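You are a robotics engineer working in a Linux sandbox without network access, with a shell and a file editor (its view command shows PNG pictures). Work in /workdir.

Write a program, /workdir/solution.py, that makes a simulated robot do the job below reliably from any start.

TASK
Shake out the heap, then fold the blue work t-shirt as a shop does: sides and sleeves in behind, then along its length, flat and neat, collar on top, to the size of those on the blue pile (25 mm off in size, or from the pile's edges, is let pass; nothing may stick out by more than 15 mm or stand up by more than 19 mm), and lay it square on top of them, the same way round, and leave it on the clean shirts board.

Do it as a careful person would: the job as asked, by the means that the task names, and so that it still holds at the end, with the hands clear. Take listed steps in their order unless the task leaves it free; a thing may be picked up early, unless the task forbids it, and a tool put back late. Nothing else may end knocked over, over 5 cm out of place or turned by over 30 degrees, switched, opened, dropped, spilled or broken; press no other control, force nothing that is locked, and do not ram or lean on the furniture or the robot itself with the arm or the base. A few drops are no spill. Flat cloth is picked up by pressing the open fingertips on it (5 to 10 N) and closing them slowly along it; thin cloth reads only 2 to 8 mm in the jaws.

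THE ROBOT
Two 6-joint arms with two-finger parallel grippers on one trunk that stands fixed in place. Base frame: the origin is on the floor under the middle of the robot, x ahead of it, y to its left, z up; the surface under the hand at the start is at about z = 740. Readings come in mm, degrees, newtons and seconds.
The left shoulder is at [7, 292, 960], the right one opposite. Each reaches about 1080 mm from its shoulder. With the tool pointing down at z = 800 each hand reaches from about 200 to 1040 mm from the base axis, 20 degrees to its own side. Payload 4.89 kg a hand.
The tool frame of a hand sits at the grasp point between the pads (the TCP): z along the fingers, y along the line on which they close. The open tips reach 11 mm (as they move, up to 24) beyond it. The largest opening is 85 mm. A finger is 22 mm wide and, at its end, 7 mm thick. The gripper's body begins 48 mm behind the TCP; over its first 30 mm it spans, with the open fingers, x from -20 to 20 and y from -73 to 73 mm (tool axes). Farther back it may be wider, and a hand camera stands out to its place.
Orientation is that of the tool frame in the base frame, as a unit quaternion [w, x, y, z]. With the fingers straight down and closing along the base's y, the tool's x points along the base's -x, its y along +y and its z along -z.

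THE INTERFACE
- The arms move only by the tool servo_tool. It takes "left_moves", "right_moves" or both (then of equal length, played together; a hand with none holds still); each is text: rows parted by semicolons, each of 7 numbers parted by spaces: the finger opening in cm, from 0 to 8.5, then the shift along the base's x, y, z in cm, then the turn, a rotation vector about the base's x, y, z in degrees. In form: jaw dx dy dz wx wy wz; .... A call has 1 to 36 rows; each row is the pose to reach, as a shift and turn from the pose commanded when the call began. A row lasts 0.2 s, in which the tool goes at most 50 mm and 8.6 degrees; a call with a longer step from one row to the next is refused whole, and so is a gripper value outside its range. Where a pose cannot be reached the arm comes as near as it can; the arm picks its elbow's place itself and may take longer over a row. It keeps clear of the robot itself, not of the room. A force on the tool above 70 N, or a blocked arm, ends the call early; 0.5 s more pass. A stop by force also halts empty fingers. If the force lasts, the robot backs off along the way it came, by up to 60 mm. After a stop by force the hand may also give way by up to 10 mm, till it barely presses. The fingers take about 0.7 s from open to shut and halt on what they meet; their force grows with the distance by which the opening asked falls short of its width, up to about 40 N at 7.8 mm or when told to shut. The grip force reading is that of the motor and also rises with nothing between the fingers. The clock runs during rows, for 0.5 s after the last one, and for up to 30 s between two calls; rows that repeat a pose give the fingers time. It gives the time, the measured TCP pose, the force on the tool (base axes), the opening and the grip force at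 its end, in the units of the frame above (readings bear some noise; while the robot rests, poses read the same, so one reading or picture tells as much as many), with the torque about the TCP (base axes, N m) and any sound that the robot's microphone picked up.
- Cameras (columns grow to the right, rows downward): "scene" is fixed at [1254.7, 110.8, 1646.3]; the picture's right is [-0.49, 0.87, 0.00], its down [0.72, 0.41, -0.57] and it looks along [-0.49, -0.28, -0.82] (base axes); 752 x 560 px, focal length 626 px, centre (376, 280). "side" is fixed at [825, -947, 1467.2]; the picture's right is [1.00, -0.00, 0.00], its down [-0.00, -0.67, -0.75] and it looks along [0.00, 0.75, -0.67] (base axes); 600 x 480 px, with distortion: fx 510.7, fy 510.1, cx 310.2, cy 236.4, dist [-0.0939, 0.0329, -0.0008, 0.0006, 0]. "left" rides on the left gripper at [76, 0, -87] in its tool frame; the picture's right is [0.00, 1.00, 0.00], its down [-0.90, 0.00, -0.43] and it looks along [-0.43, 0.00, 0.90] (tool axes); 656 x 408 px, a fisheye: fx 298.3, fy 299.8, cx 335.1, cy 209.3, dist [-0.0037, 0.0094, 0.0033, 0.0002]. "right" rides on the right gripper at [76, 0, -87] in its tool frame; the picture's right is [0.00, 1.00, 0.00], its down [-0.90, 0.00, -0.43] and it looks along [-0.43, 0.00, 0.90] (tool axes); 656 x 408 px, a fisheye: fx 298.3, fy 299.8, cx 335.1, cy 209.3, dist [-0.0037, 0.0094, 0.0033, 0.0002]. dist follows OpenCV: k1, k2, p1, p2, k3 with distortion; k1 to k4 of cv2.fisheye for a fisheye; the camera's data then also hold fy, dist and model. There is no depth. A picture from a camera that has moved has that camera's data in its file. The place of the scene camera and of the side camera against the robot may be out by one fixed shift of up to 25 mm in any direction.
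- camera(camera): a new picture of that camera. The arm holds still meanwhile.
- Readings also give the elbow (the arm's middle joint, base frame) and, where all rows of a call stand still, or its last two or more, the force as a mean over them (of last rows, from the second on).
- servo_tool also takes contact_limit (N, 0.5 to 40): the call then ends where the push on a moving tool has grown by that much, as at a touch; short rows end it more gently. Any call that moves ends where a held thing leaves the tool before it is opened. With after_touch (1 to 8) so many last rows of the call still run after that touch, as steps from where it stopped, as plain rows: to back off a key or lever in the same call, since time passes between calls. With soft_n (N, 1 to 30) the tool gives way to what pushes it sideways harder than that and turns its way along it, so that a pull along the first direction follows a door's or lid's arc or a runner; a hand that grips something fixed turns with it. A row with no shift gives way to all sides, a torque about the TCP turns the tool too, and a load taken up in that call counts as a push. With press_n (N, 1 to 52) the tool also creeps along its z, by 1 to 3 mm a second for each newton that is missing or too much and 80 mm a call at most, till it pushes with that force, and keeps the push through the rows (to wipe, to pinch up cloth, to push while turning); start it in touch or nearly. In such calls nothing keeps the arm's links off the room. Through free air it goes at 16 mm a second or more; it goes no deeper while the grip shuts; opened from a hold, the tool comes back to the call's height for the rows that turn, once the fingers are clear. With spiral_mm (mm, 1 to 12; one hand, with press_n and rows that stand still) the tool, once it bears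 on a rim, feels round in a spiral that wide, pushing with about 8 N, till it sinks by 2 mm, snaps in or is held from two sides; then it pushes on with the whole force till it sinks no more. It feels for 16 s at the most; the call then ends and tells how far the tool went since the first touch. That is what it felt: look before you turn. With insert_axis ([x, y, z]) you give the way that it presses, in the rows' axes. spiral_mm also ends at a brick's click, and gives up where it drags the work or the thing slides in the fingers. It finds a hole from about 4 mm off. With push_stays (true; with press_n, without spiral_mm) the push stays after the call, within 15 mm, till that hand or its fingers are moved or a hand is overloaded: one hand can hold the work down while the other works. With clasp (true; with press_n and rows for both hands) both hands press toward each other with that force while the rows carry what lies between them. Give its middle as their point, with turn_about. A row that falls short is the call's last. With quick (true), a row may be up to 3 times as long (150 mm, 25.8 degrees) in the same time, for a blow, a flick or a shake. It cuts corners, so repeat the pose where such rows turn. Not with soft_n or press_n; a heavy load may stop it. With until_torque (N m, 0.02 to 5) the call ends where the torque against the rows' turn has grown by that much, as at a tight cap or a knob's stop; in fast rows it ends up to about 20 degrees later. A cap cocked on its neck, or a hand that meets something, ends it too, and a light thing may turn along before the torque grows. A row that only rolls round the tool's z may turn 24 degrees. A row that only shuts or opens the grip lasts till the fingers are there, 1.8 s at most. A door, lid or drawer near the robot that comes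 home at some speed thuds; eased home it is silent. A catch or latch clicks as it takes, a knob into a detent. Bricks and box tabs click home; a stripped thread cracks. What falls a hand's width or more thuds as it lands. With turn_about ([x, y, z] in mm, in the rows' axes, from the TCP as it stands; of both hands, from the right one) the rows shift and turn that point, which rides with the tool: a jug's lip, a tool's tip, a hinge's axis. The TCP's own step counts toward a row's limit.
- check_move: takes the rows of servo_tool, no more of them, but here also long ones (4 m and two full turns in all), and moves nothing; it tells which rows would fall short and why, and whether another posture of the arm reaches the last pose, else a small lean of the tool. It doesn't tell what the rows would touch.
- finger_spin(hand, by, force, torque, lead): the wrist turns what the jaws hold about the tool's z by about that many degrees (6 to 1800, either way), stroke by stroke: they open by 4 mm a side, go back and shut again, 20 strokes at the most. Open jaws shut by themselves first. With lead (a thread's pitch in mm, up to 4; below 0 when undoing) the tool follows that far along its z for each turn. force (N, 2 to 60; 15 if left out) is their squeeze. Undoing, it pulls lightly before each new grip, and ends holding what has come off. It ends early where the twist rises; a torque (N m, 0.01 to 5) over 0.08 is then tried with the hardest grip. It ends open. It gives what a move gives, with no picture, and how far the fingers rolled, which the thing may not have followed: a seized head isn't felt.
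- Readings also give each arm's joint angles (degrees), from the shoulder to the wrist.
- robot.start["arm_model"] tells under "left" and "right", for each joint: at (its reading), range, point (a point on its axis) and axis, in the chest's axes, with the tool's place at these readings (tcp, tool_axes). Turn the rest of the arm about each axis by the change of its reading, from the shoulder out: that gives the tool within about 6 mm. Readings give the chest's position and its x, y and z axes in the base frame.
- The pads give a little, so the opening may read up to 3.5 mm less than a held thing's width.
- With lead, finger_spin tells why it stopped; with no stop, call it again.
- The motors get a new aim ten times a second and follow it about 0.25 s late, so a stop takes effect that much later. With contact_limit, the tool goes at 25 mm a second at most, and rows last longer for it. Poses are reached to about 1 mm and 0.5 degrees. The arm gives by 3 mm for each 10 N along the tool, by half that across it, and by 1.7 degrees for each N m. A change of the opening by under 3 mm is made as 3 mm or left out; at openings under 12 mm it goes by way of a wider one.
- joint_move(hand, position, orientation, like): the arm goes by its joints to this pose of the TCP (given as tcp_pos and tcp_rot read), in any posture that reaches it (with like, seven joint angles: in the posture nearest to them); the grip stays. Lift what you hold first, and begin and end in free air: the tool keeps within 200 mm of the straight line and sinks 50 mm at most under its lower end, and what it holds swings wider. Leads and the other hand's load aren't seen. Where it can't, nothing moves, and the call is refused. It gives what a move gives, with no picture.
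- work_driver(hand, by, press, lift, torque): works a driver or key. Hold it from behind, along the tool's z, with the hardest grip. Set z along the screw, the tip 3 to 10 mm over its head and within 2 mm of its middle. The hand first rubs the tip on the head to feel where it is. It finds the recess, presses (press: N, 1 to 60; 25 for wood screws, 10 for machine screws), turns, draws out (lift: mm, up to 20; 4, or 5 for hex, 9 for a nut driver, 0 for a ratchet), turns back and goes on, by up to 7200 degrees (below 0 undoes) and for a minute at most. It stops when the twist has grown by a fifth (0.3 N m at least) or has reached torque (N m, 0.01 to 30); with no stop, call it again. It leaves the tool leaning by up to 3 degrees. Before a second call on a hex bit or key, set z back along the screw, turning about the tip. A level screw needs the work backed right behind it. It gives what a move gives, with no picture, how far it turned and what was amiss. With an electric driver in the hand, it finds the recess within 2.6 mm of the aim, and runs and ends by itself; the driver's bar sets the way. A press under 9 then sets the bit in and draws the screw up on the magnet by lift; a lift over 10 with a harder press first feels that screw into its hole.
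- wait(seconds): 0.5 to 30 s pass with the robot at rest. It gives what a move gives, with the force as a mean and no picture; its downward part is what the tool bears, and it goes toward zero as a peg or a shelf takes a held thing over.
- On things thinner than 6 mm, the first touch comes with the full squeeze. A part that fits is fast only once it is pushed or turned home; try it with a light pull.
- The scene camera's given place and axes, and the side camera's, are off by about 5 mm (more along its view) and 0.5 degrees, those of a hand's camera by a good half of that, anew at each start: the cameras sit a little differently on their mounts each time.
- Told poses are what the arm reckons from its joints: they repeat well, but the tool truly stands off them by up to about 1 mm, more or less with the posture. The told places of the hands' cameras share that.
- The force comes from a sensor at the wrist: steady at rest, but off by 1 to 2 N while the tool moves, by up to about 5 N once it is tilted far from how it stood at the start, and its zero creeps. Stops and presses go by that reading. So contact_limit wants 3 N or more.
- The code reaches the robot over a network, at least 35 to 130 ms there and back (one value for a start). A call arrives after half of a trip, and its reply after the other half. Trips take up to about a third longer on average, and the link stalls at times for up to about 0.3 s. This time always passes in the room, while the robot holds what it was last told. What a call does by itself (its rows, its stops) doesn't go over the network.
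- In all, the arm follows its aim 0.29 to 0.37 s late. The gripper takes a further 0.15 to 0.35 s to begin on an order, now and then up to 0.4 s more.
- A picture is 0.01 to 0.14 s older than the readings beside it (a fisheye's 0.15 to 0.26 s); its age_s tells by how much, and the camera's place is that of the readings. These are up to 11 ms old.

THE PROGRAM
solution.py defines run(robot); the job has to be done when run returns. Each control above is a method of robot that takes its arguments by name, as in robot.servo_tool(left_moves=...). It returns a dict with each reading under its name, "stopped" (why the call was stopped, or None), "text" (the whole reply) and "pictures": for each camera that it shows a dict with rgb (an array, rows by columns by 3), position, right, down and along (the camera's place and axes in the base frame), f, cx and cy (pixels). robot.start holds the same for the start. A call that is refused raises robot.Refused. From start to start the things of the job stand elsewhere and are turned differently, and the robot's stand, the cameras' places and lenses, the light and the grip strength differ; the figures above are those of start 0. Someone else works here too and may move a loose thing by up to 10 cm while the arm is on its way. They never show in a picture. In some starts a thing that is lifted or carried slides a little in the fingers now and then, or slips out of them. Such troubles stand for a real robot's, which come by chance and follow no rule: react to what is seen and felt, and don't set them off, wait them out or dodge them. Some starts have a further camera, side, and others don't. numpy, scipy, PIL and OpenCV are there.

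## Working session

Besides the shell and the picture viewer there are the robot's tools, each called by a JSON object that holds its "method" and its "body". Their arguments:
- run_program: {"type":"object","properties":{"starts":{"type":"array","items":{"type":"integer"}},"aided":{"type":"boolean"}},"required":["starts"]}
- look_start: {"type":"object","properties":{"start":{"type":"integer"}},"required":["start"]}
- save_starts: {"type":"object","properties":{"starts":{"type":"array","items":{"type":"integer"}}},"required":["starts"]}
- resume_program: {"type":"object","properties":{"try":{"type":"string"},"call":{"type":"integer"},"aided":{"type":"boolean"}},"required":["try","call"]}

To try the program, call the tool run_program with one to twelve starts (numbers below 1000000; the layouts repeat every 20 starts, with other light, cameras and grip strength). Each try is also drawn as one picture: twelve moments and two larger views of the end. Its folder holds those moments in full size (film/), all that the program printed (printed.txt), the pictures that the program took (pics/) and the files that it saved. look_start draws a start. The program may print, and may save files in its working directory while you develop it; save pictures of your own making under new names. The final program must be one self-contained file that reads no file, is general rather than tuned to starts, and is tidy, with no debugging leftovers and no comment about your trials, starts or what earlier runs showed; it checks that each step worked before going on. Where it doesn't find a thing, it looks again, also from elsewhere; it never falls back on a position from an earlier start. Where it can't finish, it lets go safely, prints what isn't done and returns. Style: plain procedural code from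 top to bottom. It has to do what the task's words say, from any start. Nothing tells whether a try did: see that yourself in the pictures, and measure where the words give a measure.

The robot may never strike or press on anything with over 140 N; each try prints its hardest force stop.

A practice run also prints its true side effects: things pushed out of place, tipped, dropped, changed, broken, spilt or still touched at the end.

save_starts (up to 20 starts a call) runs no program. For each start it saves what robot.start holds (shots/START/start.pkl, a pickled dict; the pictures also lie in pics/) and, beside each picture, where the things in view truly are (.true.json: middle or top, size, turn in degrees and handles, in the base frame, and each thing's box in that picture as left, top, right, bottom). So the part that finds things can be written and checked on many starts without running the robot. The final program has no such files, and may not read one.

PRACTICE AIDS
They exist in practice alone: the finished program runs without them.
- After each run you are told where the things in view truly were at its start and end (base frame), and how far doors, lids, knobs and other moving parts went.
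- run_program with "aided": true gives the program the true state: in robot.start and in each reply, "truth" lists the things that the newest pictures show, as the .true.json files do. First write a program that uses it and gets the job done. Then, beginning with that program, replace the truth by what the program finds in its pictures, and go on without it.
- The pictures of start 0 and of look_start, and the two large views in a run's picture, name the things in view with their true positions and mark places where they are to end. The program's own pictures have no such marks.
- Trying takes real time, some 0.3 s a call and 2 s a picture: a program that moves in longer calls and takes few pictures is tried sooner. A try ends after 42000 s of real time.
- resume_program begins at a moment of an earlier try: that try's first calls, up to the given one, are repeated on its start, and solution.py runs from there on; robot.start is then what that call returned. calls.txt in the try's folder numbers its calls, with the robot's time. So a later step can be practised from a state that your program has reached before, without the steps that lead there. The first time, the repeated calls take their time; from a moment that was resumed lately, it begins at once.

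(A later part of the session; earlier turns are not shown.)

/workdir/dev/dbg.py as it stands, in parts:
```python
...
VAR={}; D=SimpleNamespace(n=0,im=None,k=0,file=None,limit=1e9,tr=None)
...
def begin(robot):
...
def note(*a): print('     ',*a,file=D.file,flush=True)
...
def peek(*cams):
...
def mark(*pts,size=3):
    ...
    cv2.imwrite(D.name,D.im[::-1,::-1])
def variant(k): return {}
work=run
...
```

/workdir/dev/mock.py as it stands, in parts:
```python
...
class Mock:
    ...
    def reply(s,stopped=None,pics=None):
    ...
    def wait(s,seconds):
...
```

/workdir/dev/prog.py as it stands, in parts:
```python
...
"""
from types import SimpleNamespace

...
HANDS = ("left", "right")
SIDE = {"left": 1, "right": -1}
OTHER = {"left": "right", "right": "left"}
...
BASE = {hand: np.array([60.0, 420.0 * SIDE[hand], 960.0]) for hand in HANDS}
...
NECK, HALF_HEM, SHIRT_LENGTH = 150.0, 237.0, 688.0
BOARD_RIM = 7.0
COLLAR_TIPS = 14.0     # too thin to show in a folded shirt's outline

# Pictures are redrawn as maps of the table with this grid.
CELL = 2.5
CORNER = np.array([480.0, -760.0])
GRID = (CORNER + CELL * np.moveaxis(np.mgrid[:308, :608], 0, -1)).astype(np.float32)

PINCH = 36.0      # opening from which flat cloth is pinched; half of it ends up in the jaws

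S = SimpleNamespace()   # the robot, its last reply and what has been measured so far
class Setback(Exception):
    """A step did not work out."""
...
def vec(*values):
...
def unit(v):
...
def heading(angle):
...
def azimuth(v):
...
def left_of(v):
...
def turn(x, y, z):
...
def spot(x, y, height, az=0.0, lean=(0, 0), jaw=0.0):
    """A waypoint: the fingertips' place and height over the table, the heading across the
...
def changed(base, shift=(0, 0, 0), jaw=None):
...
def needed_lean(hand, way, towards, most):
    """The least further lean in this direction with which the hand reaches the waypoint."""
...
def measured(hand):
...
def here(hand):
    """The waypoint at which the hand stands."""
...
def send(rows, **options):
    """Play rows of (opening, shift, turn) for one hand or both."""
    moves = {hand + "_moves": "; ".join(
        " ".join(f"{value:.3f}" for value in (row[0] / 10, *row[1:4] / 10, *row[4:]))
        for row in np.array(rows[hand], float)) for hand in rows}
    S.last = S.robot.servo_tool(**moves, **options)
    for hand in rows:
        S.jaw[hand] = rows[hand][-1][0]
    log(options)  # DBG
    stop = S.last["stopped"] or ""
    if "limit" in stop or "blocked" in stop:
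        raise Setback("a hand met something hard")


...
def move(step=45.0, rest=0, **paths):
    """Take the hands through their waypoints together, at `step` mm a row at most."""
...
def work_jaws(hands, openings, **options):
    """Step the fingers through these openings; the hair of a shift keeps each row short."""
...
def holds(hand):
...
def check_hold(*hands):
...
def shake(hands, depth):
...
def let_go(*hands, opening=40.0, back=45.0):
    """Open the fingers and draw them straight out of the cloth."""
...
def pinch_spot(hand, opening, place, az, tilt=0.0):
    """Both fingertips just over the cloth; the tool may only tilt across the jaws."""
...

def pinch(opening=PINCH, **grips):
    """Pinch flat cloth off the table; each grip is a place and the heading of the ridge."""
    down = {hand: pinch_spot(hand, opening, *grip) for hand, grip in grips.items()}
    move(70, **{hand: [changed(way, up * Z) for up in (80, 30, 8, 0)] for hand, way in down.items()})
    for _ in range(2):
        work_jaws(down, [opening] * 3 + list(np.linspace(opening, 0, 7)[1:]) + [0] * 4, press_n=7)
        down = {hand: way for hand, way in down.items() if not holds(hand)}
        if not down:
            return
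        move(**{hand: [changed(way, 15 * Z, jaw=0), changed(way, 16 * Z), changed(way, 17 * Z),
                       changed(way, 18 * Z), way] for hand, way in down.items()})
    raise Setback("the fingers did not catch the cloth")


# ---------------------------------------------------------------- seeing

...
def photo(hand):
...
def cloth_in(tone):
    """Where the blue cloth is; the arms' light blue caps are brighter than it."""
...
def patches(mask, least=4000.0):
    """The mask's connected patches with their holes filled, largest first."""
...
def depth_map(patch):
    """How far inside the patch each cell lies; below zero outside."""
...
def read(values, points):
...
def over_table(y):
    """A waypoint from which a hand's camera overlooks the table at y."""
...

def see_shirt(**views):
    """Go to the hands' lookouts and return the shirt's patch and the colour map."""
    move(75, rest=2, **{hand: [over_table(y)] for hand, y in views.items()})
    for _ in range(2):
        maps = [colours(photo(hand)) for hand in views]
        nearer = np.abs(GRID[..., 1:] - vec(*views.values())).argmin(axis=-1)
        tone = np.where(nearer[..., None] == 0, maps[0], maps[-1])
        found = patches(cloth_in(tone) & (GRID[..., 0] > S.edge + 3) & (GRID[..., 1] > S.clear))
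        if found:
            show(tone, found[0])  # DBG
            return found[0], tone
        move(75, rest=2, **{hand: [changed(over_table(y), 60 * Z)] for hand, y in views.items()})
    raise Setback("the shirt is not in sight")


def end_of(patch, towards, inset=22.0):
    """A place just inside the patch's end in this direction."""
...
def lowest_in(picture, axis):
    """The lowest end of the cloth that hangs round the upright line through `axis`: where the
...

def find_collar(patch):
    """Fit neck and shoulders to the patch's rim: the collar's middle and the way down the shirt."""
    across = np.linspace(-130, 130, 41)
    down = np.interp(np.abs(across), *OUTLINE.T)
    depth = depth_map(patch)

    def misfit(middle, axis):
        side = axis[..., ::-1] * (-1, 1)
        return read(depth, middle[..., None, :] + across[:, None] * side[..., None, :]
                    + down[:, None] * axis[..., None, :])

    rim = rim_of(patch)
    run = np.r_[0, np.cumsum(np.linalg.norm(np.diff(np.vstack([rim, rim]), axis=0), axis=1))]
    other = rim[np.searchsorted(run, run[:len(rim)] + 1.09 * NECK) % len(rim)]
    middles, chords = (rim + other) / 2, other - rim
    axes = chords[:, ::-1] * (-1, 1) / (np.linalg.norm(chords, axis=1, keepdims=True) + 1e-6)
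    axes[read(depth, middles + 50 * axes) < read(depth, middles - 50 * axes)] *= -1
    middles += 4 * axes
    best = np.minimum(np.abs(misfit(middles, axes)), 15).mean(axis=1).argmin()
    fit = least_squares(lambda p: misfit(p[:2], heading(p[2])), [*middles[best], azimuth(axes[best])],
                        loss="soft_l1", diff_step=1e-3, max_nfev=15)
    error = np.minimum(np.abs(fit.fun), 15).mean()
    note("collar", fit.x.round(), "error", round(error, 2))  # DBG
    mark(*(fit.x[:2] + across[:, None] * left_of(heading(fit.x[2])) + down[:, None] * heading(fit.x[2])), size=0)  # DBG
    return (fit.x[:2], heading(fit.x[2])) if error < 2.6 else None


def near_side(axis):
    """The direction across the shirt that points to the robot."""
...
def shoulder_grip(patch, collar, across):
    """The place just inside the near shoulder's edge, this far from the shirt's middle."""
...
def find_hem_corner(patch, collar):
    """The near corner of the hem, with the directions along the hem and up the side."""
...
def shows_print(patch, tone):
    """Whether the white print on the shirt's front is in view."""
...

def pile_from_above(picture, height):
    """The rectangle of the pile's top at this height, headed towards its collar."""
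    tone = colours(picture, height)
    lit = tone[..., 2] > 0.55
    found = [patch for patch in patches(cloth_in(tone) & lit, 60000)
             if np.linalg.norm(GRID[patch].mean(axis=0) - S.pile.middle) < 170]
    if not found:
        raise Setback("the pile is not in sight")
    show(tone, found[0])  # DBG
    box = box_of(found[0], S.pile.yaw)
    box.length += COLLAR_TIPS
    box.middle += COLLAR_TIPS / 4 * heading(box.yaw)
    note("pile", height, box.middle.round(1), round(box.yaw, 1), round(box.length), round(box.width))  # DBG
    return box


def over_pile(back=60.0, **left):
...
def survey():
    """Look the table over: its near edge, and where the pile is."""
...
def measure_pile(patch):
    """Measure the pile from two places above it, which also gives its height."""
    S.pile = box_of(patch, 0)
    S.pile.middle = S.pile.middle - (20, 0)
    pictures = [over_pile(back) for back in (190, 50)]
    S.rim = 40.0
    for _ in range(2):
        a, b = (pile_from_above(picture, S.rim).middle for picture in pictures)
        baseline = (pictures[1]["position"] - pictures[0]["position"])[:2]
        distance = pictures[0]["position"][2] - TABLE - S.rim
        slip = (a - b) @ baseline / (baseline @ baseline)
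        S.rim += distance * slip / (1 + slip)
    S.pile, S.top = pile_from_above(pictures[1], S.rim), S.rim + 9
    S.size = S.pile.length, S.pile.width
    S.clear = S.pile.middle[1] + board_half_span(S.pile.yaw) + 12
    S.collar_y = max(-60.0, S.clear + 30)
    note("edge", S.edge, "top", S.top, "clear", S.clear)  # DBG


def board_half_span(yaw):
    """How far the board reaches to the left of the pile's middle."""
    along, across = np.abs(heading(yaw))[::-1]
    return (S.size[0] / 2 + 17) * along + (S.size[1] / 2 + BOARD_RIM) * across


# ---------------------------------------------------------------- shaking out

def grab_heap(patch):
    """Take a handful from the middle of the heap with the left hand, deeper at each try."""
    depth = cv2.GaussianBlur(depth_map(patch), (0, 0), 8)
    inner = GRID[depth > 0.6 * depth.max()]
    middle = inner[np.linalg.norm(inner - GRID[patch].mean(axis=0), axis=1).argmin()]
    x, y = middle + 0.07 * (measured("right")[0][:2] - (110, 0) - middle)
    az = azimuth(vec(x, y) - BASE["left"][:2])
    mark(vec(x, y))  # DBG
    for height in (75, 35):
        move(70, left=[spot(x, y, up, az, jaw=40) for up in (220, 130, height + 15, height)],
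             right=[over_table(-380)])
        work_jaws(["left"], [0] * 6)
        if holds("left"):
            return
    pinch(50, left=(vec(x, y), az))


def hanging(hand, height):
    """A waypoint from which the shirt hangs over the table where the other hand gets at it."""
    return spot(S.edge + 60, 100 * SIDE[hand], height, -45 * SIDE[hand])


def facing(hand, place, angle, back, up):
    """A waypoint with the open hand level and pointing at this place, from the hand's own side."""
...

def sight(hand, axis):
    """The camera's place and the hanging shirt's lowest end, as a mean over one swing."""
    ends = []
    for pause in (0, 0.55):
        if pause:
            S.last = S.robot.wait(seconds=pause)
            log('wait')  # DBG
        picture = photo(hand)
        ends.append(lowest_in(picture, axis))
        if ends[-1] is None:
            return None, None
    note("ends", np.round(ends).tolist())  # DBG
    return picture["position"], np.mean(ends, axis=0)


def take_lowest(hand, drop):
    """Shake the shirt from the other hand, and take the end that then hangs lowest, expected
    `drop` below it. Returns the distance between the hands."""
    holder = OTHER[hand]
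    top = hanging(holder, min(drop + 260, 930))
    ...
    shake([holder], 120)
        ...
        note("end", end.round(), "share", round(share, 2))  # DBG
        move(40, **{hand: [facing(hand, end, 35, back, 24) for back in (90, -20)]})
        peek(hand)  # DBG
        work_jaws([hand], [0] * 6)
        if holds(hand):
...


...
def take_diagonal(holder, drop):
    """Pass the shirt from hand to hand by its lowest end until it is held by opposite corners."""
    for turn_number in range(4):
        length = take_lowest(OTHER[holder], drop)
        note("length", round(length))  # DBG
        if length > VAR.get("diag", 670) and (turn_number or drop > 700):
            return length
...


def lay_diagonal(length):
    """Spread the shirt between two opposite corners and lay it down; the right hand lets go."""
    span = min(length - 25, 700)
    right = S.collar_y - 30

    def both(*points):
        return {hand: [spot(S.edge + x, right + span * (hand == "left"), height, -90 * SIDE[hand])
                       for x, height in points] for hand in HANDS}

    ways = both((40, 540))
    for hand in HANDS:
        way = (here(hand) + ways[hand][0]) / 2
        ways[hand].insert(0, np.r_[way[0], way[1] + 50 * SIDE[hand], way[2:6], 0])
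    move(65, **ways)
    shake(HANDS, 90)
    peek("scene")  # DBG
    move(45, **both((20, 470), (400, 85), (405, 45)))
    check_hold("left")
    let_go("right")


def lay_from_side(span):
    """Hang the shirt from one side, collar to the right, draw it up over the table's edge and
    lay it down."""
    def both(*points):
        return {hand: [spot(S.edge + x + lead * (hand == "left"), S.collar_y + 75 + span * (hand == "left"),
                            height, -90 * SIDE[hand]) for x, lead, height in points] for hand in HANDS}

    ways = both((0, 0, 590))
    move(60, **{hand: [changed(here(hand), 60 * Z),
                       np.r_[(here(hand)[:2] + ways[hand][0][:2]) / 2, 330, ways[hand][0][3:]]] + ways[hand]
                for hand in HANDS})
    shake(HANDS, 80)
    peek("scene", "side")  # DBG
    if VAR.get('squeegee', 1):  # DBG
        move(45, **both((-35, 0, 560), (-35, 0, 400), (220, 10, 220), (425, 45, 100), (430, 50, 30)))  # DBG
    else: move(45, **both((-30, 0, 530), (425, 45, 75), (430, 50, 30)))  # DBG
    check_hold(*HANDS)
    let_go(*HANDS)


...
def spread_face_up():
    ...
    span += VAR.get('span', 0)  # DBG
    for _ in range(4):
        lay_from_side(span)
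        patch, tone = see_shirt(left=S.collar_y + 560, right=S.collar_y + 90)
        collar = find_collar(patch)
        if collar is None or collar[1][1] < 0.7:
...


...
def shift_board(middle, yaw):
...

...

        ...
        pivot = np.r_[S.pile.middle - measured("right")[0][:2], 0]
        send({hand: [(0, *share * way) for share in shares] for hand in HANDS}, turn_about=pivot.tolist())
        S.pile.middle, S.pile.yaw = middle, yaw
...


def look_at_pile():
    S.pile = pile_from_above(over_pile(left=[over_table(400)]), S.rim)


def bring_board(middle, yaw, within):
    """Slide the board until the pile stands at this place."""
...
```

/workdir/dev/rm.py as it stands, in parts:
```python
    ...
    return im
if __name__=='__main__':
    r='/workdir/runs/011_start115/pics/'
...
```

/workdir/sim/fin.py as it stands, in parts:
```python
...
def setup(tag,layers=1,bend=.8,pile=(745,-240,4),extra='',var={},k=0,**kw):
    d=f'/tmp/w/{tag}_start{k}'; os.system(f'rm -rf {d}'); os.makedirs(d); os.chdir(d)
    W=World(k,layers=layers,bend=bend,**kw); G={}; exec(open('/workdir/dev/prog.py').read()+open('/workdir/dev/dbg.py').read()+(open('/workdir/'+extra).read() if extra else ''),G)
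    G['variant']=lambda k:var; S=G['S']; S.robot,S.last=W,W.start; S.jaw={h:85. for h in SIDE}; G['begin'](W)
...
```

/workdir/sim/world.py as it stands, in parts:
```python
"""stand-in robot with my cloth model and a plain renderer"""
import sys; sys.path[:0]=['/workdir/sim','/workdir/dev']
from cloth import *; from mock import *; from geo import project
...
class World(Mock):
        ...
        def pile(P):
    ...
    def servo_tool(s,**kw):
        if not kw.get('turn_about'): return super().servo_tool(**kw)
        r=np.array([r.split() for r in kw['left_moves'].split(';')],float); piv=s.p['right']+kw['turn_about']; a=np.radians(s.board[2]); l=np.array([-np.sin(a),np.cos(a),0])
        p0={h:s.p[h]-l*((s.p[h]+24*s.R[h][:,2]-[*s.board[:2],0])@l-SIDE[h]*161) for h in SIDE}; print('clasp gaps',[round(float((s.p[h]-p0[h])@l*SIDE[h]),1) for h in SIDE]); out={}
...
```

```bash
cd /workdir; python3 - <<'E'
import re
s=open('dev/prog.py').read()
def rep(a,b,n=1):
    global s
    assert s.count(a)==n,(s.count(a),a); s=s.replace(a,b)
def cut(a,b,new):
    global s
    i=s.index(a); j=s.index(b,i) if b else len(s); s=s[:i]+new+s[j:]
rep('''BOARD_RIM = 7.0
COLLAR_TIPS = 14.0     # too thin to show in a folded shirt's outline
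''','''COLLAR_TIPS = 14.0     # too thin to show in a folded shirt's outline
BOARD = np.array([300.0, 390.0])

# With its sides folded in, the shirt is to lie in a lane with this heading from hem to collar,
# the fold across it at this y: both hands then reach all the way from there to the pile.
LANE_YAW, FOLD_Y = 84.0, 352.0
TAPER = 30.0           # the hem is folded narrower, so that it stays hidden under the chest
''')
rep('''    S.last = S.robot.servo_tool(**moves, **options)
''','''    try:
        S.last = S.robot.servo_tool(**moves, **options)
    except S.robot.Refused as refusal:
        note("REFUSED", refusal)  # DBG
        S.last = {**S.robot.wait(seconds=0.5), "stopped": "refused"}
''')
cut('def pinch(opening','# ---------------------------------------------------------------- seeing','''def pinch(opening=PINCH, force=7, **grips):
    """Pinch flat cloth off the table; each grip is a place and the heading of the ridge."""
    down = {hand: pinch_spot(hand, opening, *grip) for hand, grip in grips.items()}
    move(70, **{hand: [changed(way, up * Z) for up in (80, 30, 8, 0)] for hand, way in down.items()})
    for _ in range(2):
        work_jaws(down, [opening] + list(np.linspace(opening, 0, 7)), press_n=force)
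        send({hand: [(0, 0, 0, 0.7 * k, 0, 0, 0) for k in range(1, 6)] for hand in down})
        down = {hand: way for hand, way in down.items() if not holds(hand)}
        if not down:
            return
        move(**{hand: [changed(way, 15 * Z, jaw=0), changed(way, 16 * Z), changed(way, 17 * Z),
                       changed(way, 18 * Z), way] for hand, way in down.items()})
    raise Setback("the fingers did not catch the cloth")


''')
rep('''        found = patches(cloth_in(tone) & (GRID[..., 0] > S.edge + 3) & (GRID[..., 1] > S.clear))
''','''        on_table = (GRID[..., 0] > S.edge + 3) | (GRID[..., 0] > S.edge - overhang) & (tone[..., 2] > 0.55)
        found = patches(cloth_in(tone) & on_table & (GRID[..., 1] > S.clear))
''')
rep('def see_shirt(**views):','def see_shirt(overhang=-3.0, **views):')
rep("    return (fit.x[:2], heading(fit.x[2])) if error < 2.6 else None","    return (fit.x[:2], heading(fit.x[2])) if error < tolerance else None")
rep("def find_collar(patch):","def find_collar(patch, tolerance=2.6):")
rep('''    S.clear = S.pile.middle[1] + board_half_span(S.pile.yaw) + 12
    S.collar_y = max(-60.0, S.clear + 30)
''','''    S.clear = S.pile.middle[1] + np.abs(heading(S.pile.yaw)) @ BOARD / 2 + 14
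    S.hem_y = max(-90.0, S.clear + 30)
''')
cut('def board_half_span','# ---------------------------------------------------------------- shaking out','')
cut('def grab_heap','def hanging','''def grab_heap():
    """Take a handful from the middle of the heap with the right hand, deeper at each try."""
    for heights in ((75, 45), (30,)):
        patch, _ = see_shirt(left=520, right=60)
        depth = cv2.GaussianBlur(depth_map(patch), (0, 0), 8)
        inner = GRID[depth > 0.6 * depth.max()]
        middle = inner[np.linalg.norm(inner - GRID[patch].mean(axis=0), axis=1).argmin()]
        x, y = middle + 0.07 * (measured("right")[0][:2] - (110, 0) - middle)
        az = azimuth(vec(x, y) - BASE["right"][:2]) + VAR.get("az", 0)
        x, y = vec(x, y) + VAR.get("off", (0, 0))  # DBG
        mark(vec(x, y))  # DBG
        for height in heights:
            move(70, right=[spot(x, y, up, az, jaw=40) for up in (180, height + 15, height)])
            work_jaws(["right"], [0] * 5)
            if holds("right"):
                return
    pinch(50, right=(vec(x, y), azimuth(vec(x, y) - BASE["right"][:2])))


''')
cut('def sight(','def take_lowest','''def sight(hand, axis):
    """The place of the hand's camera and the hanging shirt's lowest end as seen from there."""
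    picture = photo(hand)
    return picture["position"], lowest_in(picture, axis)


''')
rep('''        move(40, **{hand: [facing(hand, end, 35, back, 24) for back in (90, -20)]})
        peek(hand)  # DBG
        work_jaws([hand], [0] * 6)''','''        move(40, **{hand: [facing(hand, end, 35, back, VAR.get("bite", 22)) for back in (90, -20)]})
        peek(hand)  # DBG
        work_jaws([hand], [0] * 5)''')
rep('''    for turn_number in range(4):
        length = take_lowest(OTHER[holder], drop)
        note("length", round(length))  # DBG
        if length > VAR.get("diag", 670) and (turn_number or drop > 700):''','''    for _ in range(4):
        length = take_lowest(OTHER[holder], drop)
        note("length", round(length))  # DBG
        if length > 570 and drop > 700:''')
cut('def lay_diagonal',None,'''def lay_diagonal(length):
    """Spread the shirt between two opposite corners and lay it down; the left hand lets go."""
    span = min(length - 25, 700)

    def both(*points):
        return {hand: [spot(S.edge + x, S.hem_y + span * (hand == "left"), height, -90 * SIDE[hand])
                       for x, height in points] for hand in HANDS}

    ways = both((40, 540))
    for hand in HANDS:
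        way = (here(hand) + ways[hand][0]) / 2
        ways[hand].insert(0, np.r_[way[0], way[1] + 50 * SIDE[hand], way[2:6], 0])
    move(65, **ways)
    shake(HANDS, 90)
    peek("scene")  # DBG
    move(45, **both((20, 470), (400, 85), (405, 45)))
    check_hold("right")
    let_go("left")


def lay_from_side(span):
    """Hang the shirt from one side, collar to the left, draw it up over the table's edge and
    lay it down."""
    def both(*points):
        return {hand: [spot(S.edge + x + lead * (hand == "right"), S.hem_y + span * (hand == "left"),
                            height, -90 * SIDE[hand]) for x, lead, height in points] for hand in HANDS}

    ways = both((0, 0, 590))
    move(60, **{hand: [changed(here(hand), 60 * Z),
                       np.r_[(here(hand)[:2] + ways[hand][0][:2]) / 2, 330, ways[hand][0][3:]]] + ways[hand]
                for hand in HANDS})
    shake(HANDS, 80)
    peek("scene")  # DBG
    move(45, **both((-35, 0, 560), (-35, 0, 400), (220, 10, 220), (420, 40, 100), (425, 42, 30)))
    check_hold(*HANDS)
    let_go(*HANDS)


def shake_out():
    """From the heap to a shirt held by a hem corner (right) and that side's shoulder (left)."""
    grab_heap()
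    move(70, right=[changed(here("right"), 220 * Z)])
    holder, drop = "right", 470
    for _ in range(4):
        lay_diagonal(take_diagonal(holder, drop))
        patch, _ = see_shirt(left=S.hem_y + 470)
        collar = find_collar(patch)
        if collar is not None and collar[1][1] < 0:
            pinch(left=(shoulder_grip(patch, collar, 190), azimuth(collar[1])))
            return
        place = end_of(patch, vec(-1, 0))
        pinch(50, left=(place, azimuth(place - BASE["left"][:2])))
        let_go("right", opening=85)
        move(70, right=[over_table(-380)], left=[changed(here("left"), (0, 0, 300))])
        holder, drop = "left", 740
    raise Setback("the collar did not come to light")


def spread_face_up():
    """Lay the shirt out front upward; returns the grips on its near fold line."""
    span = 585.0
    for _ in range(4):
        lay_from_side(span)
        patch, tone = see_shirt(left=S.hem_y + 540, right=S.hem_y + 110)
        collar = find_collar(patch, 3.2)
        if collar is None or collar[1][1] > -0.7:
            raise Setback("the shirt did not lie down flat")
        corner = find_hem_corner(patch, collar)
        if shows_print(patch, tone) and corner.flaw < 35:
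            half = S.size[1] / 2
            return (shoulder_grip(patch, collar, half), azimuth(collar[1])), (
                corner.place + (HALF_HEM - half + VAR.get("taper", TAPER) / 2) * corner.hem + 18 * corner.side,
                azimuth(left_of(corner.hem)))
        hem = corner.seen + 20 * (corner.hem + corner.side)
        hem[0] = max(hem[0], S.edge + 22)
        span = 604.0 if corner.flaw < 35 else 585.0
        pinch(left=(shoulder_grip(patch, collar, 190), azimuth(collar[1])), right=(hem, 90))
    raise Setback("the shirt did not come to lie front upward")


# ---------------------------------------------------------------- the board

def pile_pose():
    return vec(*S.pile.middle, S.pile.yaw)


def beside_board(hand, pose, ends, back, height, lean):
    """A waypoint with the shut fingers beside a long side of the board, or one of its `ends`,
    `back` short of the middle; `pose` is the pile's place and heading."""
    yaw = pose[2] - 90 * ends
    ahead, out = heading(yaw), SIDE[hand] * left_of(heading(yaw))
    place = pose[:2] + 8 * heading(pose[2]) - back * ahead + (BOARD[ends] / 2 + 27) * out
    return spot(*place, height + 0.14 * lean, yaw - 90 * SIDE[hand], lean * (0.5 * ahead - 0.87 * out) - 9 * out)


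def plan_shift(goal, ends):
    """As much of the board's way as one clasp allows: its end, where to clasp, and the leans."""
    now = pile_pose()
    for most in (22, 30):
        for share in (1, 0.8, 0.6, 0.4, 0.25):
            poses = np.linspace(now, now + share * (goal - now), 5)
            room = [(beside_board(hand, pose, ends, 0, 0, 0)[0] - S.edge - 28) / heading(pose[2] - 90 * ends)[0]
                    for pose in poses for hand in HANDS]
            back = min(BOARD[1 - ends] / 2 - 45, *room)
            try:
                lean = {hand: max(needed_lean(hand, changed(beside_board(hand, pose, ends, back, 40, 0), -16 * SIDE[hand] * Y),
                                              heading(pose[2] - 90 * ends - 60 * SIDE[hand]), most)
                                  for pose in poses) for hand in HANDS}
            except Setback:
                continue
            if back > -100:
                return poses[-1], back, lean
    raise Setback("the board is out of reach")


def shift_board(goal, ends):
    """Clasp the board between both hands and slide it towards this pose, pile and all."""
    goal, back, lean = plan_shift(goal, ends)
    now = pile_pose()
    note("shift", now.round(), goal.round(), ends, round(back), lean)  # DBG

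    def beside(hand, height):
        return beside_board(hand, now, ends, back, height, lean[hand])

    move(70, **{hand: [beside(hand, height) for height in (170, S.top + 12)] for hand in HANDS})
    send({hand: [(0, *(beside(hand, 2.7) - here(hand))[:3] * share, 0, 0, 0) for share in (0.5, 1)]
          for hand in HANDS}, contact_limit=8)
    clear = max(here(hand)[2] for hand in HANDS) < 8.5
    if clear:
        send({hand: [(0,) * 7] * 10 for hand in HANDS}, press_n=13, clasp=True)
        way = np.r_[(goal - now)[:2], 0, 0, 0, (goal - now)[2]]
        count = int(np.clip(np.hypot(np.linalg.norm(way[:2]) / 16, way[5] / 3.5), 8, 30))
        shares = (1 - np.cos(np.linspace(0, np.pi, count + 1)[1:])) / 2
        pivot = np.r_[now[:2] - measured("right")[0][:2], 0]
        send({hand: [(0, *share * way) for share in shares] for hand in HANDS}, turn_about=pivot.tolist())
        S.pile.middle, S.pile.yaw = goal[:2], goal[2]
    out = np.r_[left_of(heading(S.pile.yaw - 90 * ends)), 0]
    move(**{hand: [changed(here(hand), gap * SIDE[hand] * out + up * Z) for gap, up in ((8, 1), (10, 25), (22, 170))]
            for hand in HANDS})
    return clear


def look_at_pile():
    S.pile = pile_from_above(over_pile(left=[over_table(400)]), S.rim)


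def bring_board(goal, ends, within, looking=True):
    """Slide the board until the pile stands at this pose."""
    for _ in range(5):
        miss = pile_pose() - goal
        if np.linalg.norm(miss[:2]) < within and abs(miss[2]) < within / 4:
            return
        if not shift_board(goal, ends) or looking:
            look_at_pile()
    raise Setback("the board did not slide into place")


def halfway():
    """The pile's pose at which the clasp changes between the board's sides and its ends."""
    return vec(S.edge + VAR.get("wx", 240), VAR.get("wy", -250), VAR.get("wa", 55))


# ---------------------------------------------------------------- folding

def fold_sides(shoulder, hem):
    """Hang the shirt from one fold line, lay the far side down and fold back over it."""
    span = np.clip(np.linalg.norm(hem[0] - shoulder[0]) + 3, 620, 632)
    note("g span", round(np.linalg.norm(hem[0] - shoulder[0]) + 3))  # DBG
    pinch(left=shoulder, right=hem)
    up, out = heading(LANE_YAW), heading(LANE_YAW - 90)
    collar = vec(S.edge + 142, FOLD_Y) + S.size[0] * up
    hang, lay = {}, {}
    for hand, down, width in (("left", 52, S.size[1]), ("right", 52 + span, S.size[1] - VAR.get("taper", TAPER))):
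        edge = collar - down * up - width / 2 * out
        ways = [spot(*edge + far * out, height, LANE_YAW - 90 - 90 * SIDE[hand], lean * out) for far, height, lean in (
            (2 * width - 430, 300, 0), (2 * width - 500, 530, 0), (2 * width - 500, 504, 0),
            (width + 33, width - 17, 0), (width - 60, width - 60, 0), (32, 36, 35), (14, 16, 45))]
        ways[0][1] = (ways[0][1] + here(hand)[1]) / 2
        hang[hand], lay[hand] = [changed(here(hand), 50 * Z)] + ways[:2], ways[2:]
    move(48, rest=5, **hang)
    check_hold(*HANDS)
    peek("scene", "side")  # DBG
    move(35, **lay)
    check_hold(*HANDS)
    let_go(*HANDS, opening=24)


def measure_strip():
    """Check the shirt with its sides folded in. Returns the grips for the fold across it and
    the pose that the pile needs to have at its hem."""
    patch, _ = see_shirt(60, left=FOLD_Y + 230, right=FOLD_Y - 160)
    collar = find_collar(patch, 4.5)
    if collar is None:
        raise Setback("the collar does not lie flat")
    middle, axis = collar
    length, width = S.size
    points = GRID[patch] - middle
    levels = np.arange(55, SHIRT_LENGTH - 40, 15)
    for _ in range(3):
        side = near_side(axis)
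        down, across = points @ axis, points @ side
        slices = [across[np.abs(down - level) < 4] for level in levels]
        if not all(map(len, slices)):
            raise Setback("the shirt has come out short")
        near, far = vec(*map(np.max, slices)) + CELL / 2, vec(*map(np.min, slices)) - CELL / 2
        drift, offset = np.polyfit(levels, (near + far) / 2, 1)
        axis = unit(axis + drift * side)
    note("strip near", near.round().astype(int).tolist(), "far", far.round().astype(int).tolist(), "length", round(down.max()), "axis", round(azimuth(axis), 1))  # DBG
    if np.abs(near - far - width + VAR.get("taper", TAPER) * levels / SHIRT_LENGTH).max() > VAR.get('wide', 30):
        raise Setback("the sides are not folded in evenly")
    fold, inset = middle + length * axis, VAR.get("inset", 15)
    grips = {"left": fold + (np.interp(length, levels, far) + inset) * side,
             "right": fold + (np.interp(length, levels, near) - inset - 8) * side}
    grips["right"][0] = max(grips["right"][0], S.edge + 26)
    place = middle + offset * side + (down.max() + 42 + length / 2) * axis
    mark(*grips.values(), place)  # DBG
    centre = middle + offset * side + length * axis
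    return SimpleNamespace(grips=grips, centre=centre, axis=axis, pile=vec(min(place[0], S.edge + 95), place[1], azimuth(-axis)))


def fold_onto_pile(strip):
    """Pinch the shirt's edges at the fold and draw it along: the hem end rolls under the chest,
    and both slide onto the pile."""
    az = azimuth(-strip.axis) - 90
    pinch(VAR.get('open', PINCH), VAR.get('force', 7), left=(strip.grips["left"], az, -8), right=(strip.grips["right"], az + 12, 20))
    peek("left", "right")  # DBG
    end = S.pile.middle - (S.size[0] / 2 - VAR.get("short", 19)) * heading(S.pile.yaw)
    way = np.linalg.norm(end - strip.centre)
    high = VAR.get("h", 110)
    paths = {hand: [] for hand in HANDS}
    for gone, height, toe in ((10, 40, 1), (90, high, 1), (300, high, 1), (480, max(S.top + 70, high * VAR.get("h3", 0)), 0.6),
                              (way - 50, S.top + 50, 0), (way, S.top + 24, 0)):
        share = gone / way
        angle = share * (S.pile.yaw - 90 - az)
        for hand in HANDS:
            arm = turn(0, 0, angle)[:2, :2] @ (strip.grips[hand] - strip.centre)
            lean = toe * {"left": -8, "right": 20}[hand] * heading(az)
            paths[hand].append(spot(*strip.centre + share * (end - strip.centre) + arm, height, az + angle, lean))
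    if VAR.get('stages'):  # DBG
        for a, b in ((0, 3), (3, 4), (4, 6)):  # DBG
            move(35, **{hand: path[a:b] for hand, path in paths.items()}); peek("scene", "side")  # DBG
    else:  # DBG
        move(35, **paths)
    check_hold(*HANDS)
    peek("scene", "side")  # DBG
    let_go(*HANDS, opening=30)
    move(**{hand: [changed(here(hand), 70 * Z)] for hand in HANDS})


# ---------------------------------------------------------------- the job

def put_down():
    """Lower what the hands still hold onto the middle of the table, and let go."""
    holding = [hand for hand in HANDS if holds(hand)]
    move(**{hand: [changed(here(hand), 40 * Z)] for hand in HANDS})
    for hand in [hand for hand in HANDS if hand not in holding] + holding[1:]:
        let_go(hand, opening=85, back=70)
        move(60, **{hand: [changed(here(hand), (0, 150 * SIDE[hand], 60)), over_table(480 * SIDE[hand])]})
    for hand in holding[:1]:
        high = max(here(hand)[2], 480)
        move(60, **{hand: [spot(S.edge + x, 170, height, -45 * SIDE[hand])
                           for x, height in ((130, high), (260, 330), (250, 120))]})
        let_go(hand, opening=85, back=70)


def run(robot):
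    S.robot, S.last = robot, robot.start
    S.jaw = {hand: 85.0 for hand in HANDS}
    begin(robot)  # DBG
    measure_pile(survey())
    for _ in range(4):
        try:
            shake_out()
            fold_sides(*spread_face_up())
            strip = measure_strip()
            break
        except Setback as setback:
            note("SETBACK", setback)  # DBG
            put_down()
    study(strip.centre - 190 * strip.axis, "left")  # DBG
    look_at_pile()
    home = pile_pose()
    bring_board(halfway(), 0, 30)
    bring_board(strip.pile, 1, 14)
    fold_onto_pile(strip)
    study(S.pile.middle, "right")  # DBG
    bring_board(halfway(), 1, 30, False)
    bring_board(home, 0, 20, False)
    study(S.pile.middle, "right")  # DBG
''')
open('dev/prog.py','w').write(s)
d=open('dev/dbg.py').read()
d=d.replace("def variant(k)","""def study(p,hand):
    if not VAR.get('study',1): return
    o=OTHER[hand]; move(75,**{o:[over_table(450*SIDE[o])],hand:[changed(here(hand),(0,0,max(0,200-here(hand)[2])))]}); peek('scene','side')
    for dx,dy in ((-70,0),(50,0),(-10,120),(-10,-120))[:VAR.get('views',4)]:
        move(75,rest=2,**{hand:[spot(min(p[0]+dx,900),p[1]+dy-40*SIDE[hand]*0,250,-90*SIDE[hand],jaw=85)]}); peek(hand)
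def variant(k)""")
open('dev/dbg.py','w').write(d)
E
cat > /tmp/b1.py <<'E'
import sys,io,contextlib,itertools; sys.path[:0]=['/workdir/dev']
from mock import *
import os; os.makedirs('/tmp/w/b_start0',exist_ok=True); os.chdir('/tmp/w/b_start0')
G={}; exec(open('/workdir/dev/prog.py').read()+open('/workdir/dev/dbg.py').read(),G); S=G['S']; vec=G['vec']
class M(Mock):
    def servo_tool(s,**kw):
        if kw.get('clasp'):
            d=s.p['right']-s.p['left']; d[2]=0; d/=np.linalg.norm(d); s.p['left']=s.p['left']+16*d; s.p['right']=s.p['right']-16*d; return s.reply()
        if kw.get('turn_about'):
            r=np.array([r.split() for r in kw['left_moves'].split(';')],float); piv=s.p['right']+kw['turn_about']; out={}
            for h in SIDE: out[h+'_moves']='; '.join(' '.join(map(str,(0,*(piv+10*q[1:4]+Rot.from_rotvec(q[4:],degrees=True).apply(s.p[h]-piv)-s.p[h])/10,*q[4:]))) for q in r)
            return Mock.servo_tool(s,**out)
        return Mock.servo_tool(s,**kw)
W=M(0); notes=[]
G['log']=lambda *a:None; G['note']=lambda *a:notes.append(a); G['pile_from_above']=lambda *a:S.pile; G['photo']=lambda h:None
def trial(home,var,goal=(673,-187,84),show=False):
    G['VAR'].clear(); G['VAR'].update(var); notes.clear()
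    W.p={'left':vec(605,580,1200),'right':vec(605,190,1200)}; W.R={h:np.diag([-1.,1,-1]) for h in SIDE}; W.t=0; W.roll={}
    S.robot,S.last=W,W.reply(); S.jaw={h:85. for h in SIDE}; S.edge,S.top,S.size,S.rim=588.,48.,(372,286),39; S.pile=G['SimpleNamespace'](middle=vec(*home[:2]),yaw=home[2])
    f=io.StringIO()
    with contextlib.redirect_stdout(f):
        try:
            G['look_at_pile'](); G['bring_board'](G['halfway'](),0,30); G['bring_board'](vec(*goal),1,14)
            G['bring_board'](G['halfway'](),1,30,False); G['bring_board'](vec(*home),0,20,False); ok=1
        except G['Setback'] as e: ok=0; print('WARN',e)
    if show: print(*notes,f.getvalue(),sep='\n')
    return ok,len(notes),f.getvalue().count('WARN'),round(max([v for n in notes for v in n[-1].values()]+[0])),round(W.t)
HOMES=[(936,-378,16),(912,-432,-10),(933,-343,-9),(851,-344,10),(870,-419,-13),(915,-448,9),(858,-332,-10),(850,-424,11)]
if __name__=='__main__':
  for wx,wy,wa in itertools.product((215,240,262),(-240,-280),(45,55,62)):
    r=np.array([trial(h,dict(wx=wx,wy=wy,wa=wa)) for h in HOMES]); print(wx,wy,wa,'ok',r[:,0].sum(),'legs',r[:,1].tolist(),'warn',r[:,2].tolist(),'lean',r[:,3].max(),'t',r[:,4].mean(),flush=True)
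E
time python3 /tmp/b1.py
```

```text
215 -240 45 ok 0 legs [1, 2, 2, 1, 2, 2, 1, 1] warn [1, 1, 1, 1, 1, 1, 1, 1] lean 21 t 19.625
215 -240 55 ok 7 legs [4, 7, 7, 5, 7, 7, 6, 5] warn [1, 0, 0, 0, 0, 0, 0, 0] lean 29 t 57.625
215 -240 62 ok 8 legs [4, 6, 6, 4, 6, 6, 4, 4] warn [0, 0, 0, 0, 0, 0, 0, 0] lean 19 t 49.375
215 -280 45 ok 0 legs [1, 2, 2, 1, 2, 2, 1, 1] warn [1, 1, 1, 1, 1, 1, 1, 1] lean 21 t 19.25
215 -280 55 ok 0 legs [1, 2, 2, 1, 2, 2, 1, 1] warn [1, 1, 1, 1, 1, 1, 1, 1] lean 18 t 20.0
215 -280 62 ok 8 legs [4, 6, 6, 4, 6, 6, 4, 4] warn [4, 2, 2, 0, 2, 2, 3, 3] lean 21 t 49.75
240 -240 45 ok 0 legs [1, 2, 1, 1, 1, 1, 1, 1] warn [1, 1, 1, 1, 1, 1, 1, 1] lean 18 t 15.875
240 -240 55 ok 8 legs [6, 8, 6, 6, 6, 6, 6, 6] warn [0, 0, 0, 0, 0, 0, 0, 0] lean 26 t 58.375
240 -240 62 ok 8 legs [6, 8, 6, 6, 6, 6, 6, 6] warn [3, 2, 4, 0, 4, 5, 0, 0] lean 18 t 58.875
240 -280 45 ok 0 legs [1, 2, 1, 1, 1, 1, 1, 1] warn [1, 1, 1, 1, 1, 1, 1, 1] lean 18 t 15.625
240 -280 55 ok 0 legs [1, 2, 1, 1, 1, 1, 1, 1] warn [1, 1, 1, 1, 1, 1, 1, 1] lean 18 t 16.375
240 -280 62 ok 8 legs [6, 8, 6, 6, 6, 6, 6, 6] warn [5, 4, 5, 3, 5, 5, 3, 3] lean 18 t 58.5
262 -240 45 ok 0 legs [1, 1, 1, 1, 1, 1, 1, 1] warn [1, 1, 1, 1, 1, 1, 1, 1] lean 18 t 14.625
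262 -240 55 ok 8 legs [6, 6, 6, 6, 6, 6, 6, 6] warn [0, 0, 0, 0, 0, 0, 0, 0] lean 28 t 57.125
262 -240 62 ok 0 legs [6, 6, 6, 6, 6, 6, 6, 6] warn [1, 1, 1, 1, 1, 1, 1, 1] lean 30 t 58.25
262 -280 45 ok 0 legs [1, 1, 1, 1, 1, 1, 1, 1] warn [1, 1, 1, 1, 1, 1, 1, 1] lean 18 t 14.5
262 -280 55 ok 0 legs [1, 1, 1, 1, 1, 1, 1, 1] warn [1, 2, 1, 1, 1, 2, 1, 1] lean 18 t 15.0
262 -280 62 ok 0 legs [2, 2, 2, 6, 2, 2, 2, 6] warn [1, 1, 1, 1, 1, 1, 1, 1] lean 23 t 33.875
real	0m34.947s
user	0m34.749s
sys	0m0.121s
```

```bash
cd /workdir; cat > /tmp/b2.py <<'E'
exec(open('/tmp/b1.py').read().split("if __name__")[0])
for wx,wy,wa in itertools.product((205,220,232),(-205,-225),(54,58,62,66)):
    r=np.array([trial(h,dict(wx=wx,wy=wy,wa=wa)) for h in HOMES]); print(wx,wy,wa,'ymax',round(wy+203*np.sin(np.radians(wa))+150*np.cos(np.radians(wa))),'ok',r[:,0].sum(),'legs',r[:,1].tolist(),'warn',r[:,2].tolist(),'lean',r[:,3].max(),'t',r[:,4].mean(),flush=True)
trial(HOMES[1],dict(wx=215,wy=-240,wa=62),show=True)
E
time python3 /tmp/b2.py
```

```text
205 -205 54 ymax 47 ok 7 legs [4, 7, 7, 5, 7, 7, 6, 5] warn [1, 0, 0, 0, 0, 0, 0, 0] lean 19 t 57.625
205 -205 58 ymax 47 ok 8 legs [4, 6, 6, 4, 6, 6, 4, 4] warn [0, 0, 0, 0, 0, 0, 0, 0] lean 21 t 49.375
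205 -205 62 ymax 45 ok 0 legs [4, 5, 4, 4, 5, 4, 4, 4] warn [1, 1, 1, 1, 1, 1, 1, 1] lean 22 t 44.25
205 -205 66 ymax 41 ok 0 legs [4, 4, 4, 4, 4, 4, 4, 4] warn [1, 1, 1, 1, 1, 1, 1, 1] lean 21 t 42.125
205 -225 54 ymax 27 ok 7 legs [4, 7, 7, 5, 7, 7, 6, 5] warn [1, 0, 0, 0, 0, 0, 0, 0] lean 30 t 57.5
205 -225 58 ymax 27 ok 8 legs [4, 6, 6, 4, 6, 6, 4, 4] warn [0, 0, 0, 0, 0, 0, 0, 0] lean 21 t 49.25
205 -225 62 ymax 25 ok 7 legs [4, 6, 6, 4, 6, 6, 4, 4] warn [1, 0, 0, 0, 0, 0, 0, 0] lean 21 t 49.375
205 -225 66 ymax 21 ok 0 legs [4, 4, 4, 4, 4, 4, 4, 4] warn [1, 1, 1, 1, 1, 1, 1, 1] lean 21 t 42.25
220 -205 54 ymax 47 ok 7 legs [4, 7, 7, 5, 7, 7, 5, 5] warn [1, 0, 0, 0, 0, 0, 0, 0] lean 21 t 57.25
220 -205 58 ymax 47 ok 0 legs [4, 5, 5, 4, 5, 5, 4, 4] warn [1, 1, 1, 1, 1, 1, 1, 1] lean 18 t 46.125
220 -205 62 ymax 45 ok 8 legs [4, 6, 6, 4, 6, 6, 4, 4] warn [0, 0, 0, 0, 0, 0, 0, 0] lean 18 t 49.375
220 -205 66 ymax 41 ok 0 legs [4, 5, 5, 4, 5, 4, 4, 4] warn [1, 1, 1, 1, 1, 1, 1, 1] lean 19 t 45.75
220 -225 54 ymax 27 ok 7 legs [4, 7, 7, 5, 7, 7, 5, 5] warn [1, 0, 0, 0, 0, 0, 0, 0] lean 27 t 57.0
220 -225 58 ymax 27 ok 0 legs [4, 5, 5, 4, 5, 5, 4, 4] warn [1, 1, 1, 1, 1, 1, 1, 1] lean 22 t 46.25
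220 -225 62 ymax 25 ok 8 legs [4, 6, 6, 4, 6, 6, 4, 4] warn [0, 0, 0, 0, 0, 0, 0, 0] lean 18 t 49.375
220 -225 66 ymax 21 ok 0 legs [4, 5, 5, 4, 5, 4, 5, 4] warn [1, 1, 1, 1, 1, 1, 1, 1] lean 22 t 47.375
232 -205 54 ymax 47 ok 8 legs [5, 7, 6, 5, 6, 6, 5, 5] warn [0, 0, 0, 0, 0, 0, 0, 0] lean 23 t 55.125
232 -205 58 ymax 47 ok 0 legs [4, 5, 4, 4, 4, 4, 4, 4] warn [1, 1, 1, 1, 1, 1, 1, 1] lean 20 t 42.625
232 -205 62 ymax 45 ok 8 legs [4, 6, 4, 4, 4, 4, 4, 4] warn [0, 0, 0, 0, 0, 0, 0, 0] lean 20 t 44.625
232 -205 66 ymax 41 ok 0 legs [4, 5, 5, 4, 5, 5, 5, 4] warn [1, 1, 1, 1, 1, 1, 1, 1] lean 22 t 48.75
232 -225 54 ymax 27 ok 8 legs [6, 8, 6, 6, 7, 7, 6, 6] warn [0, 0, 0, 0, 0, 0, 0, 0] lean 29 t 59.5
232 -225 58 ymax 27 ok 8 legs [6, 8, 6, 6, 6, 6, 6, 6] warn [0, 0, 0, 0, 0, 0, 0, 0] lean 20 t 58.25
232 -225 62 ymax 25 ok 8 legs [4, 6, 4, 4, 4, 4, 4, 4] warn [0, 0, 3, 0, 3, 3, 0, 0] lean 20 t 44.625
232 -225 66 ymax 21 ok 0 legs [5, 5, 5, 5, 5, 5, 5, 5] warn [1, 1, 1, 1, 1, 1, 1, 1] lean 22 t 52.125
('shift', array([ 912., -432.,  -10.]), array([ 847., -317.,   33.]), 0, 150, {'left': 18.046875, 'right': 0.0})
('shift', array([ 847., -317.,   33.]), array([ 803., -240.,   62.]), 0, 73, {'left': 0.0, 'right': 0.0})
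('shift', array([ 803., -240.,   62.]), array([ 673., -187.,   84.]), 1, 35, {'left': 13.0625, 'right': 0.0})
('shift', array([ 673., -187.,   84.]), array([ 803., -240.,   62.]), 1, 35, {'left': 13.0625, 'right': 0.0})
('shift', array([ 803., -240.,   62.]), array([ 890., -394.,    4.]), 0, 73, {'left': 14.09375, 'right': 0.0})
('shift', array([ 890., -394.,    4.]), array([ 912., -432.,  -10.]), 0, 150, {'left': 18.046875, 'right': 0.0})

real	1m1.527s
user	1m1.393s
sys	0m0.072s
```

```bash
cd /workdir; cat > /tmp/b2.py <<'E'
exec(open('/tmp/b1.py').read().split("if __name__")[0])
GO=[(655,-175,81),(683,-200,88),(660,-200,86),(683,-170,82)]
for wx,wy,wa in itertools.product((205,215),(-228,-245),(59,61,63)):
    r=np.array([trial(h,dict(wx=wx,wy=wy,wa=wa),g) for h,g in zip(HOMES*2,GO*2+GO[::-1]*2)]); print(wx,wy,wa,'ymax',round(wy+203*np.sin(np.radians(wa))+150*np.cos(np.radians(wa))),'ok',r[:,0].sum(),'legs',r[:,1].tolist(),'warn',r[:,2].tolist(),'lean',r[:,3].max(),'t',r[:,4].mean(),flush=True)
E
time python3 /tmp/b2.py
```

```text
205 -228 59 ymax 23 ok 12 legs [4, 6, 6, 4, 5, 6, 4, 4, 4, 6, 6, 4, 6, 6, 4, 4] warn [1, 0, 0, 0, 1, 0, 0, 0, 0, 0, 0, 1, 0, 0, 0, 1] lean 21 t 49.0
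205 -228 61 ymax 22 ok 12 legs [4, 6, 6, 4, 5, 6, 4, 4, 4, 6, 6, 4, 6, 6, 4, 4] warn [1, 0, 0, 0, 1, 0, 0, 0, 0, 0, 0, 1, 0, 0, 0, 1] lean 22 t 49.125
205 -228 63 ymax 21 ok 0 legs [5, 4, 4, 4, 5, 4, 4, 4, 4, 5, 4, 5, 5, 4, 4, 5] warn [1, 1, 1, 1, 1, 1, 1, 1, 1, 1, 1, 1, 1, 1, 1, 1] lean 21 t 45.75
205 -245 59 ymax 6 ok 16 legs [6, 6, 6, 4, 8, 6, 4, 4, 4, 6, 6, 6, 6, 6, 4, 6] warn [0, 0, 0, 0, 0, 0, 0, 0, 0, 0, 0, 0, 0, 0, 0, 0] lean 22 t 53.125
205 -245 61 ymax 5 ok 16 legs [6, 6, 6, 4, 8, 6, 4, 4, 4, 6, 6, 6, 6, 6, 4, 6] warn [0, 0, 0, 0, 0, 0, 0, 0, 0, 0, 0, 0, 0, 0, 0, 0] lean 22 t 53.0
205 -245 63 ymax 4 ok 0 legs [5, 4, 4, 4, 5, 4, 4, 4, 4, 5, 4, 5, 5, 4, 4, 5] warn [1, 1, 1, 1, 1, 1, 1, 1, 1, 1, 1, 1, 1, 1, 1, 1] lean 22 t 45.875
215 -228 59 ymax 23 ok 12 legs [6, 6, 5, 4, 8, 6, 4, 4, 4, 5, 6, 6, 6, 5, 4, 6] warn [0, 0, 1, 0, 0, 0, 1, 0, 0, 1, 0, 0, 0, 1, 0, 0] lean 21 t 52.125
215 -228 61 ymax 22 ok 16 legs [6, 6, 6, 4, 8, 6, 4, 4, 4, 6, 6, 6, 6, 6, 4, 6] warn [0, 0, 0, 0, 0, 0, 0, 0, 0, 0, 0, 0, 0, 0, 0, 0] lean 21 t 53.3125
215 -228 63 ymax 21 ok 0 legs [6, 4, 5, 4, 6, 4, 4, 4, 4, 5, 4, 6, 4, 4, 4, 6] warn [1, 1, 1, 1, 1, 1, 1, 1, 1, 1, 1, 1, 1, 1, 1, 1] lean 22 t 47.375
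215 -245 59 ymax 6 ok 8 legs [6, 6, 5, 4, 8, 6, 4, 4, 4, 5, 6, 6, 5, 5, 4, 6] warn [0, 0, 1, 1, 0, 0, 1, 1, 1, 1, 0, 0, 1, 1, 0, 0] lean 18 t 51.625
215 -245 61 ymax 5 ok 16 legs [6, 6, 6, 4, 8, 6, 4, 4, 4, 6, 6, 6, 6, 6, 4, 6] warn [0, 0, 0, 0, 0, 0, 0, 0, 0, 0, 0, 0, 0, 0, 0, 0] lean 20 t 53.375
215 -245 63 ymax 4 ok 0 legs [6, 5, 5, 4, 6, 4, 5, 4, 4, 5, 4, 6, 4, 5, 4, 6] warn [1, 1, 1, 1, 1, 1, 1, 1, 1, 1, 1, 1, 1, 1, 1, 1] lean 22 t 49.5
real	1m0.786s
user	1m0.812s
sys	0m0.096s
```

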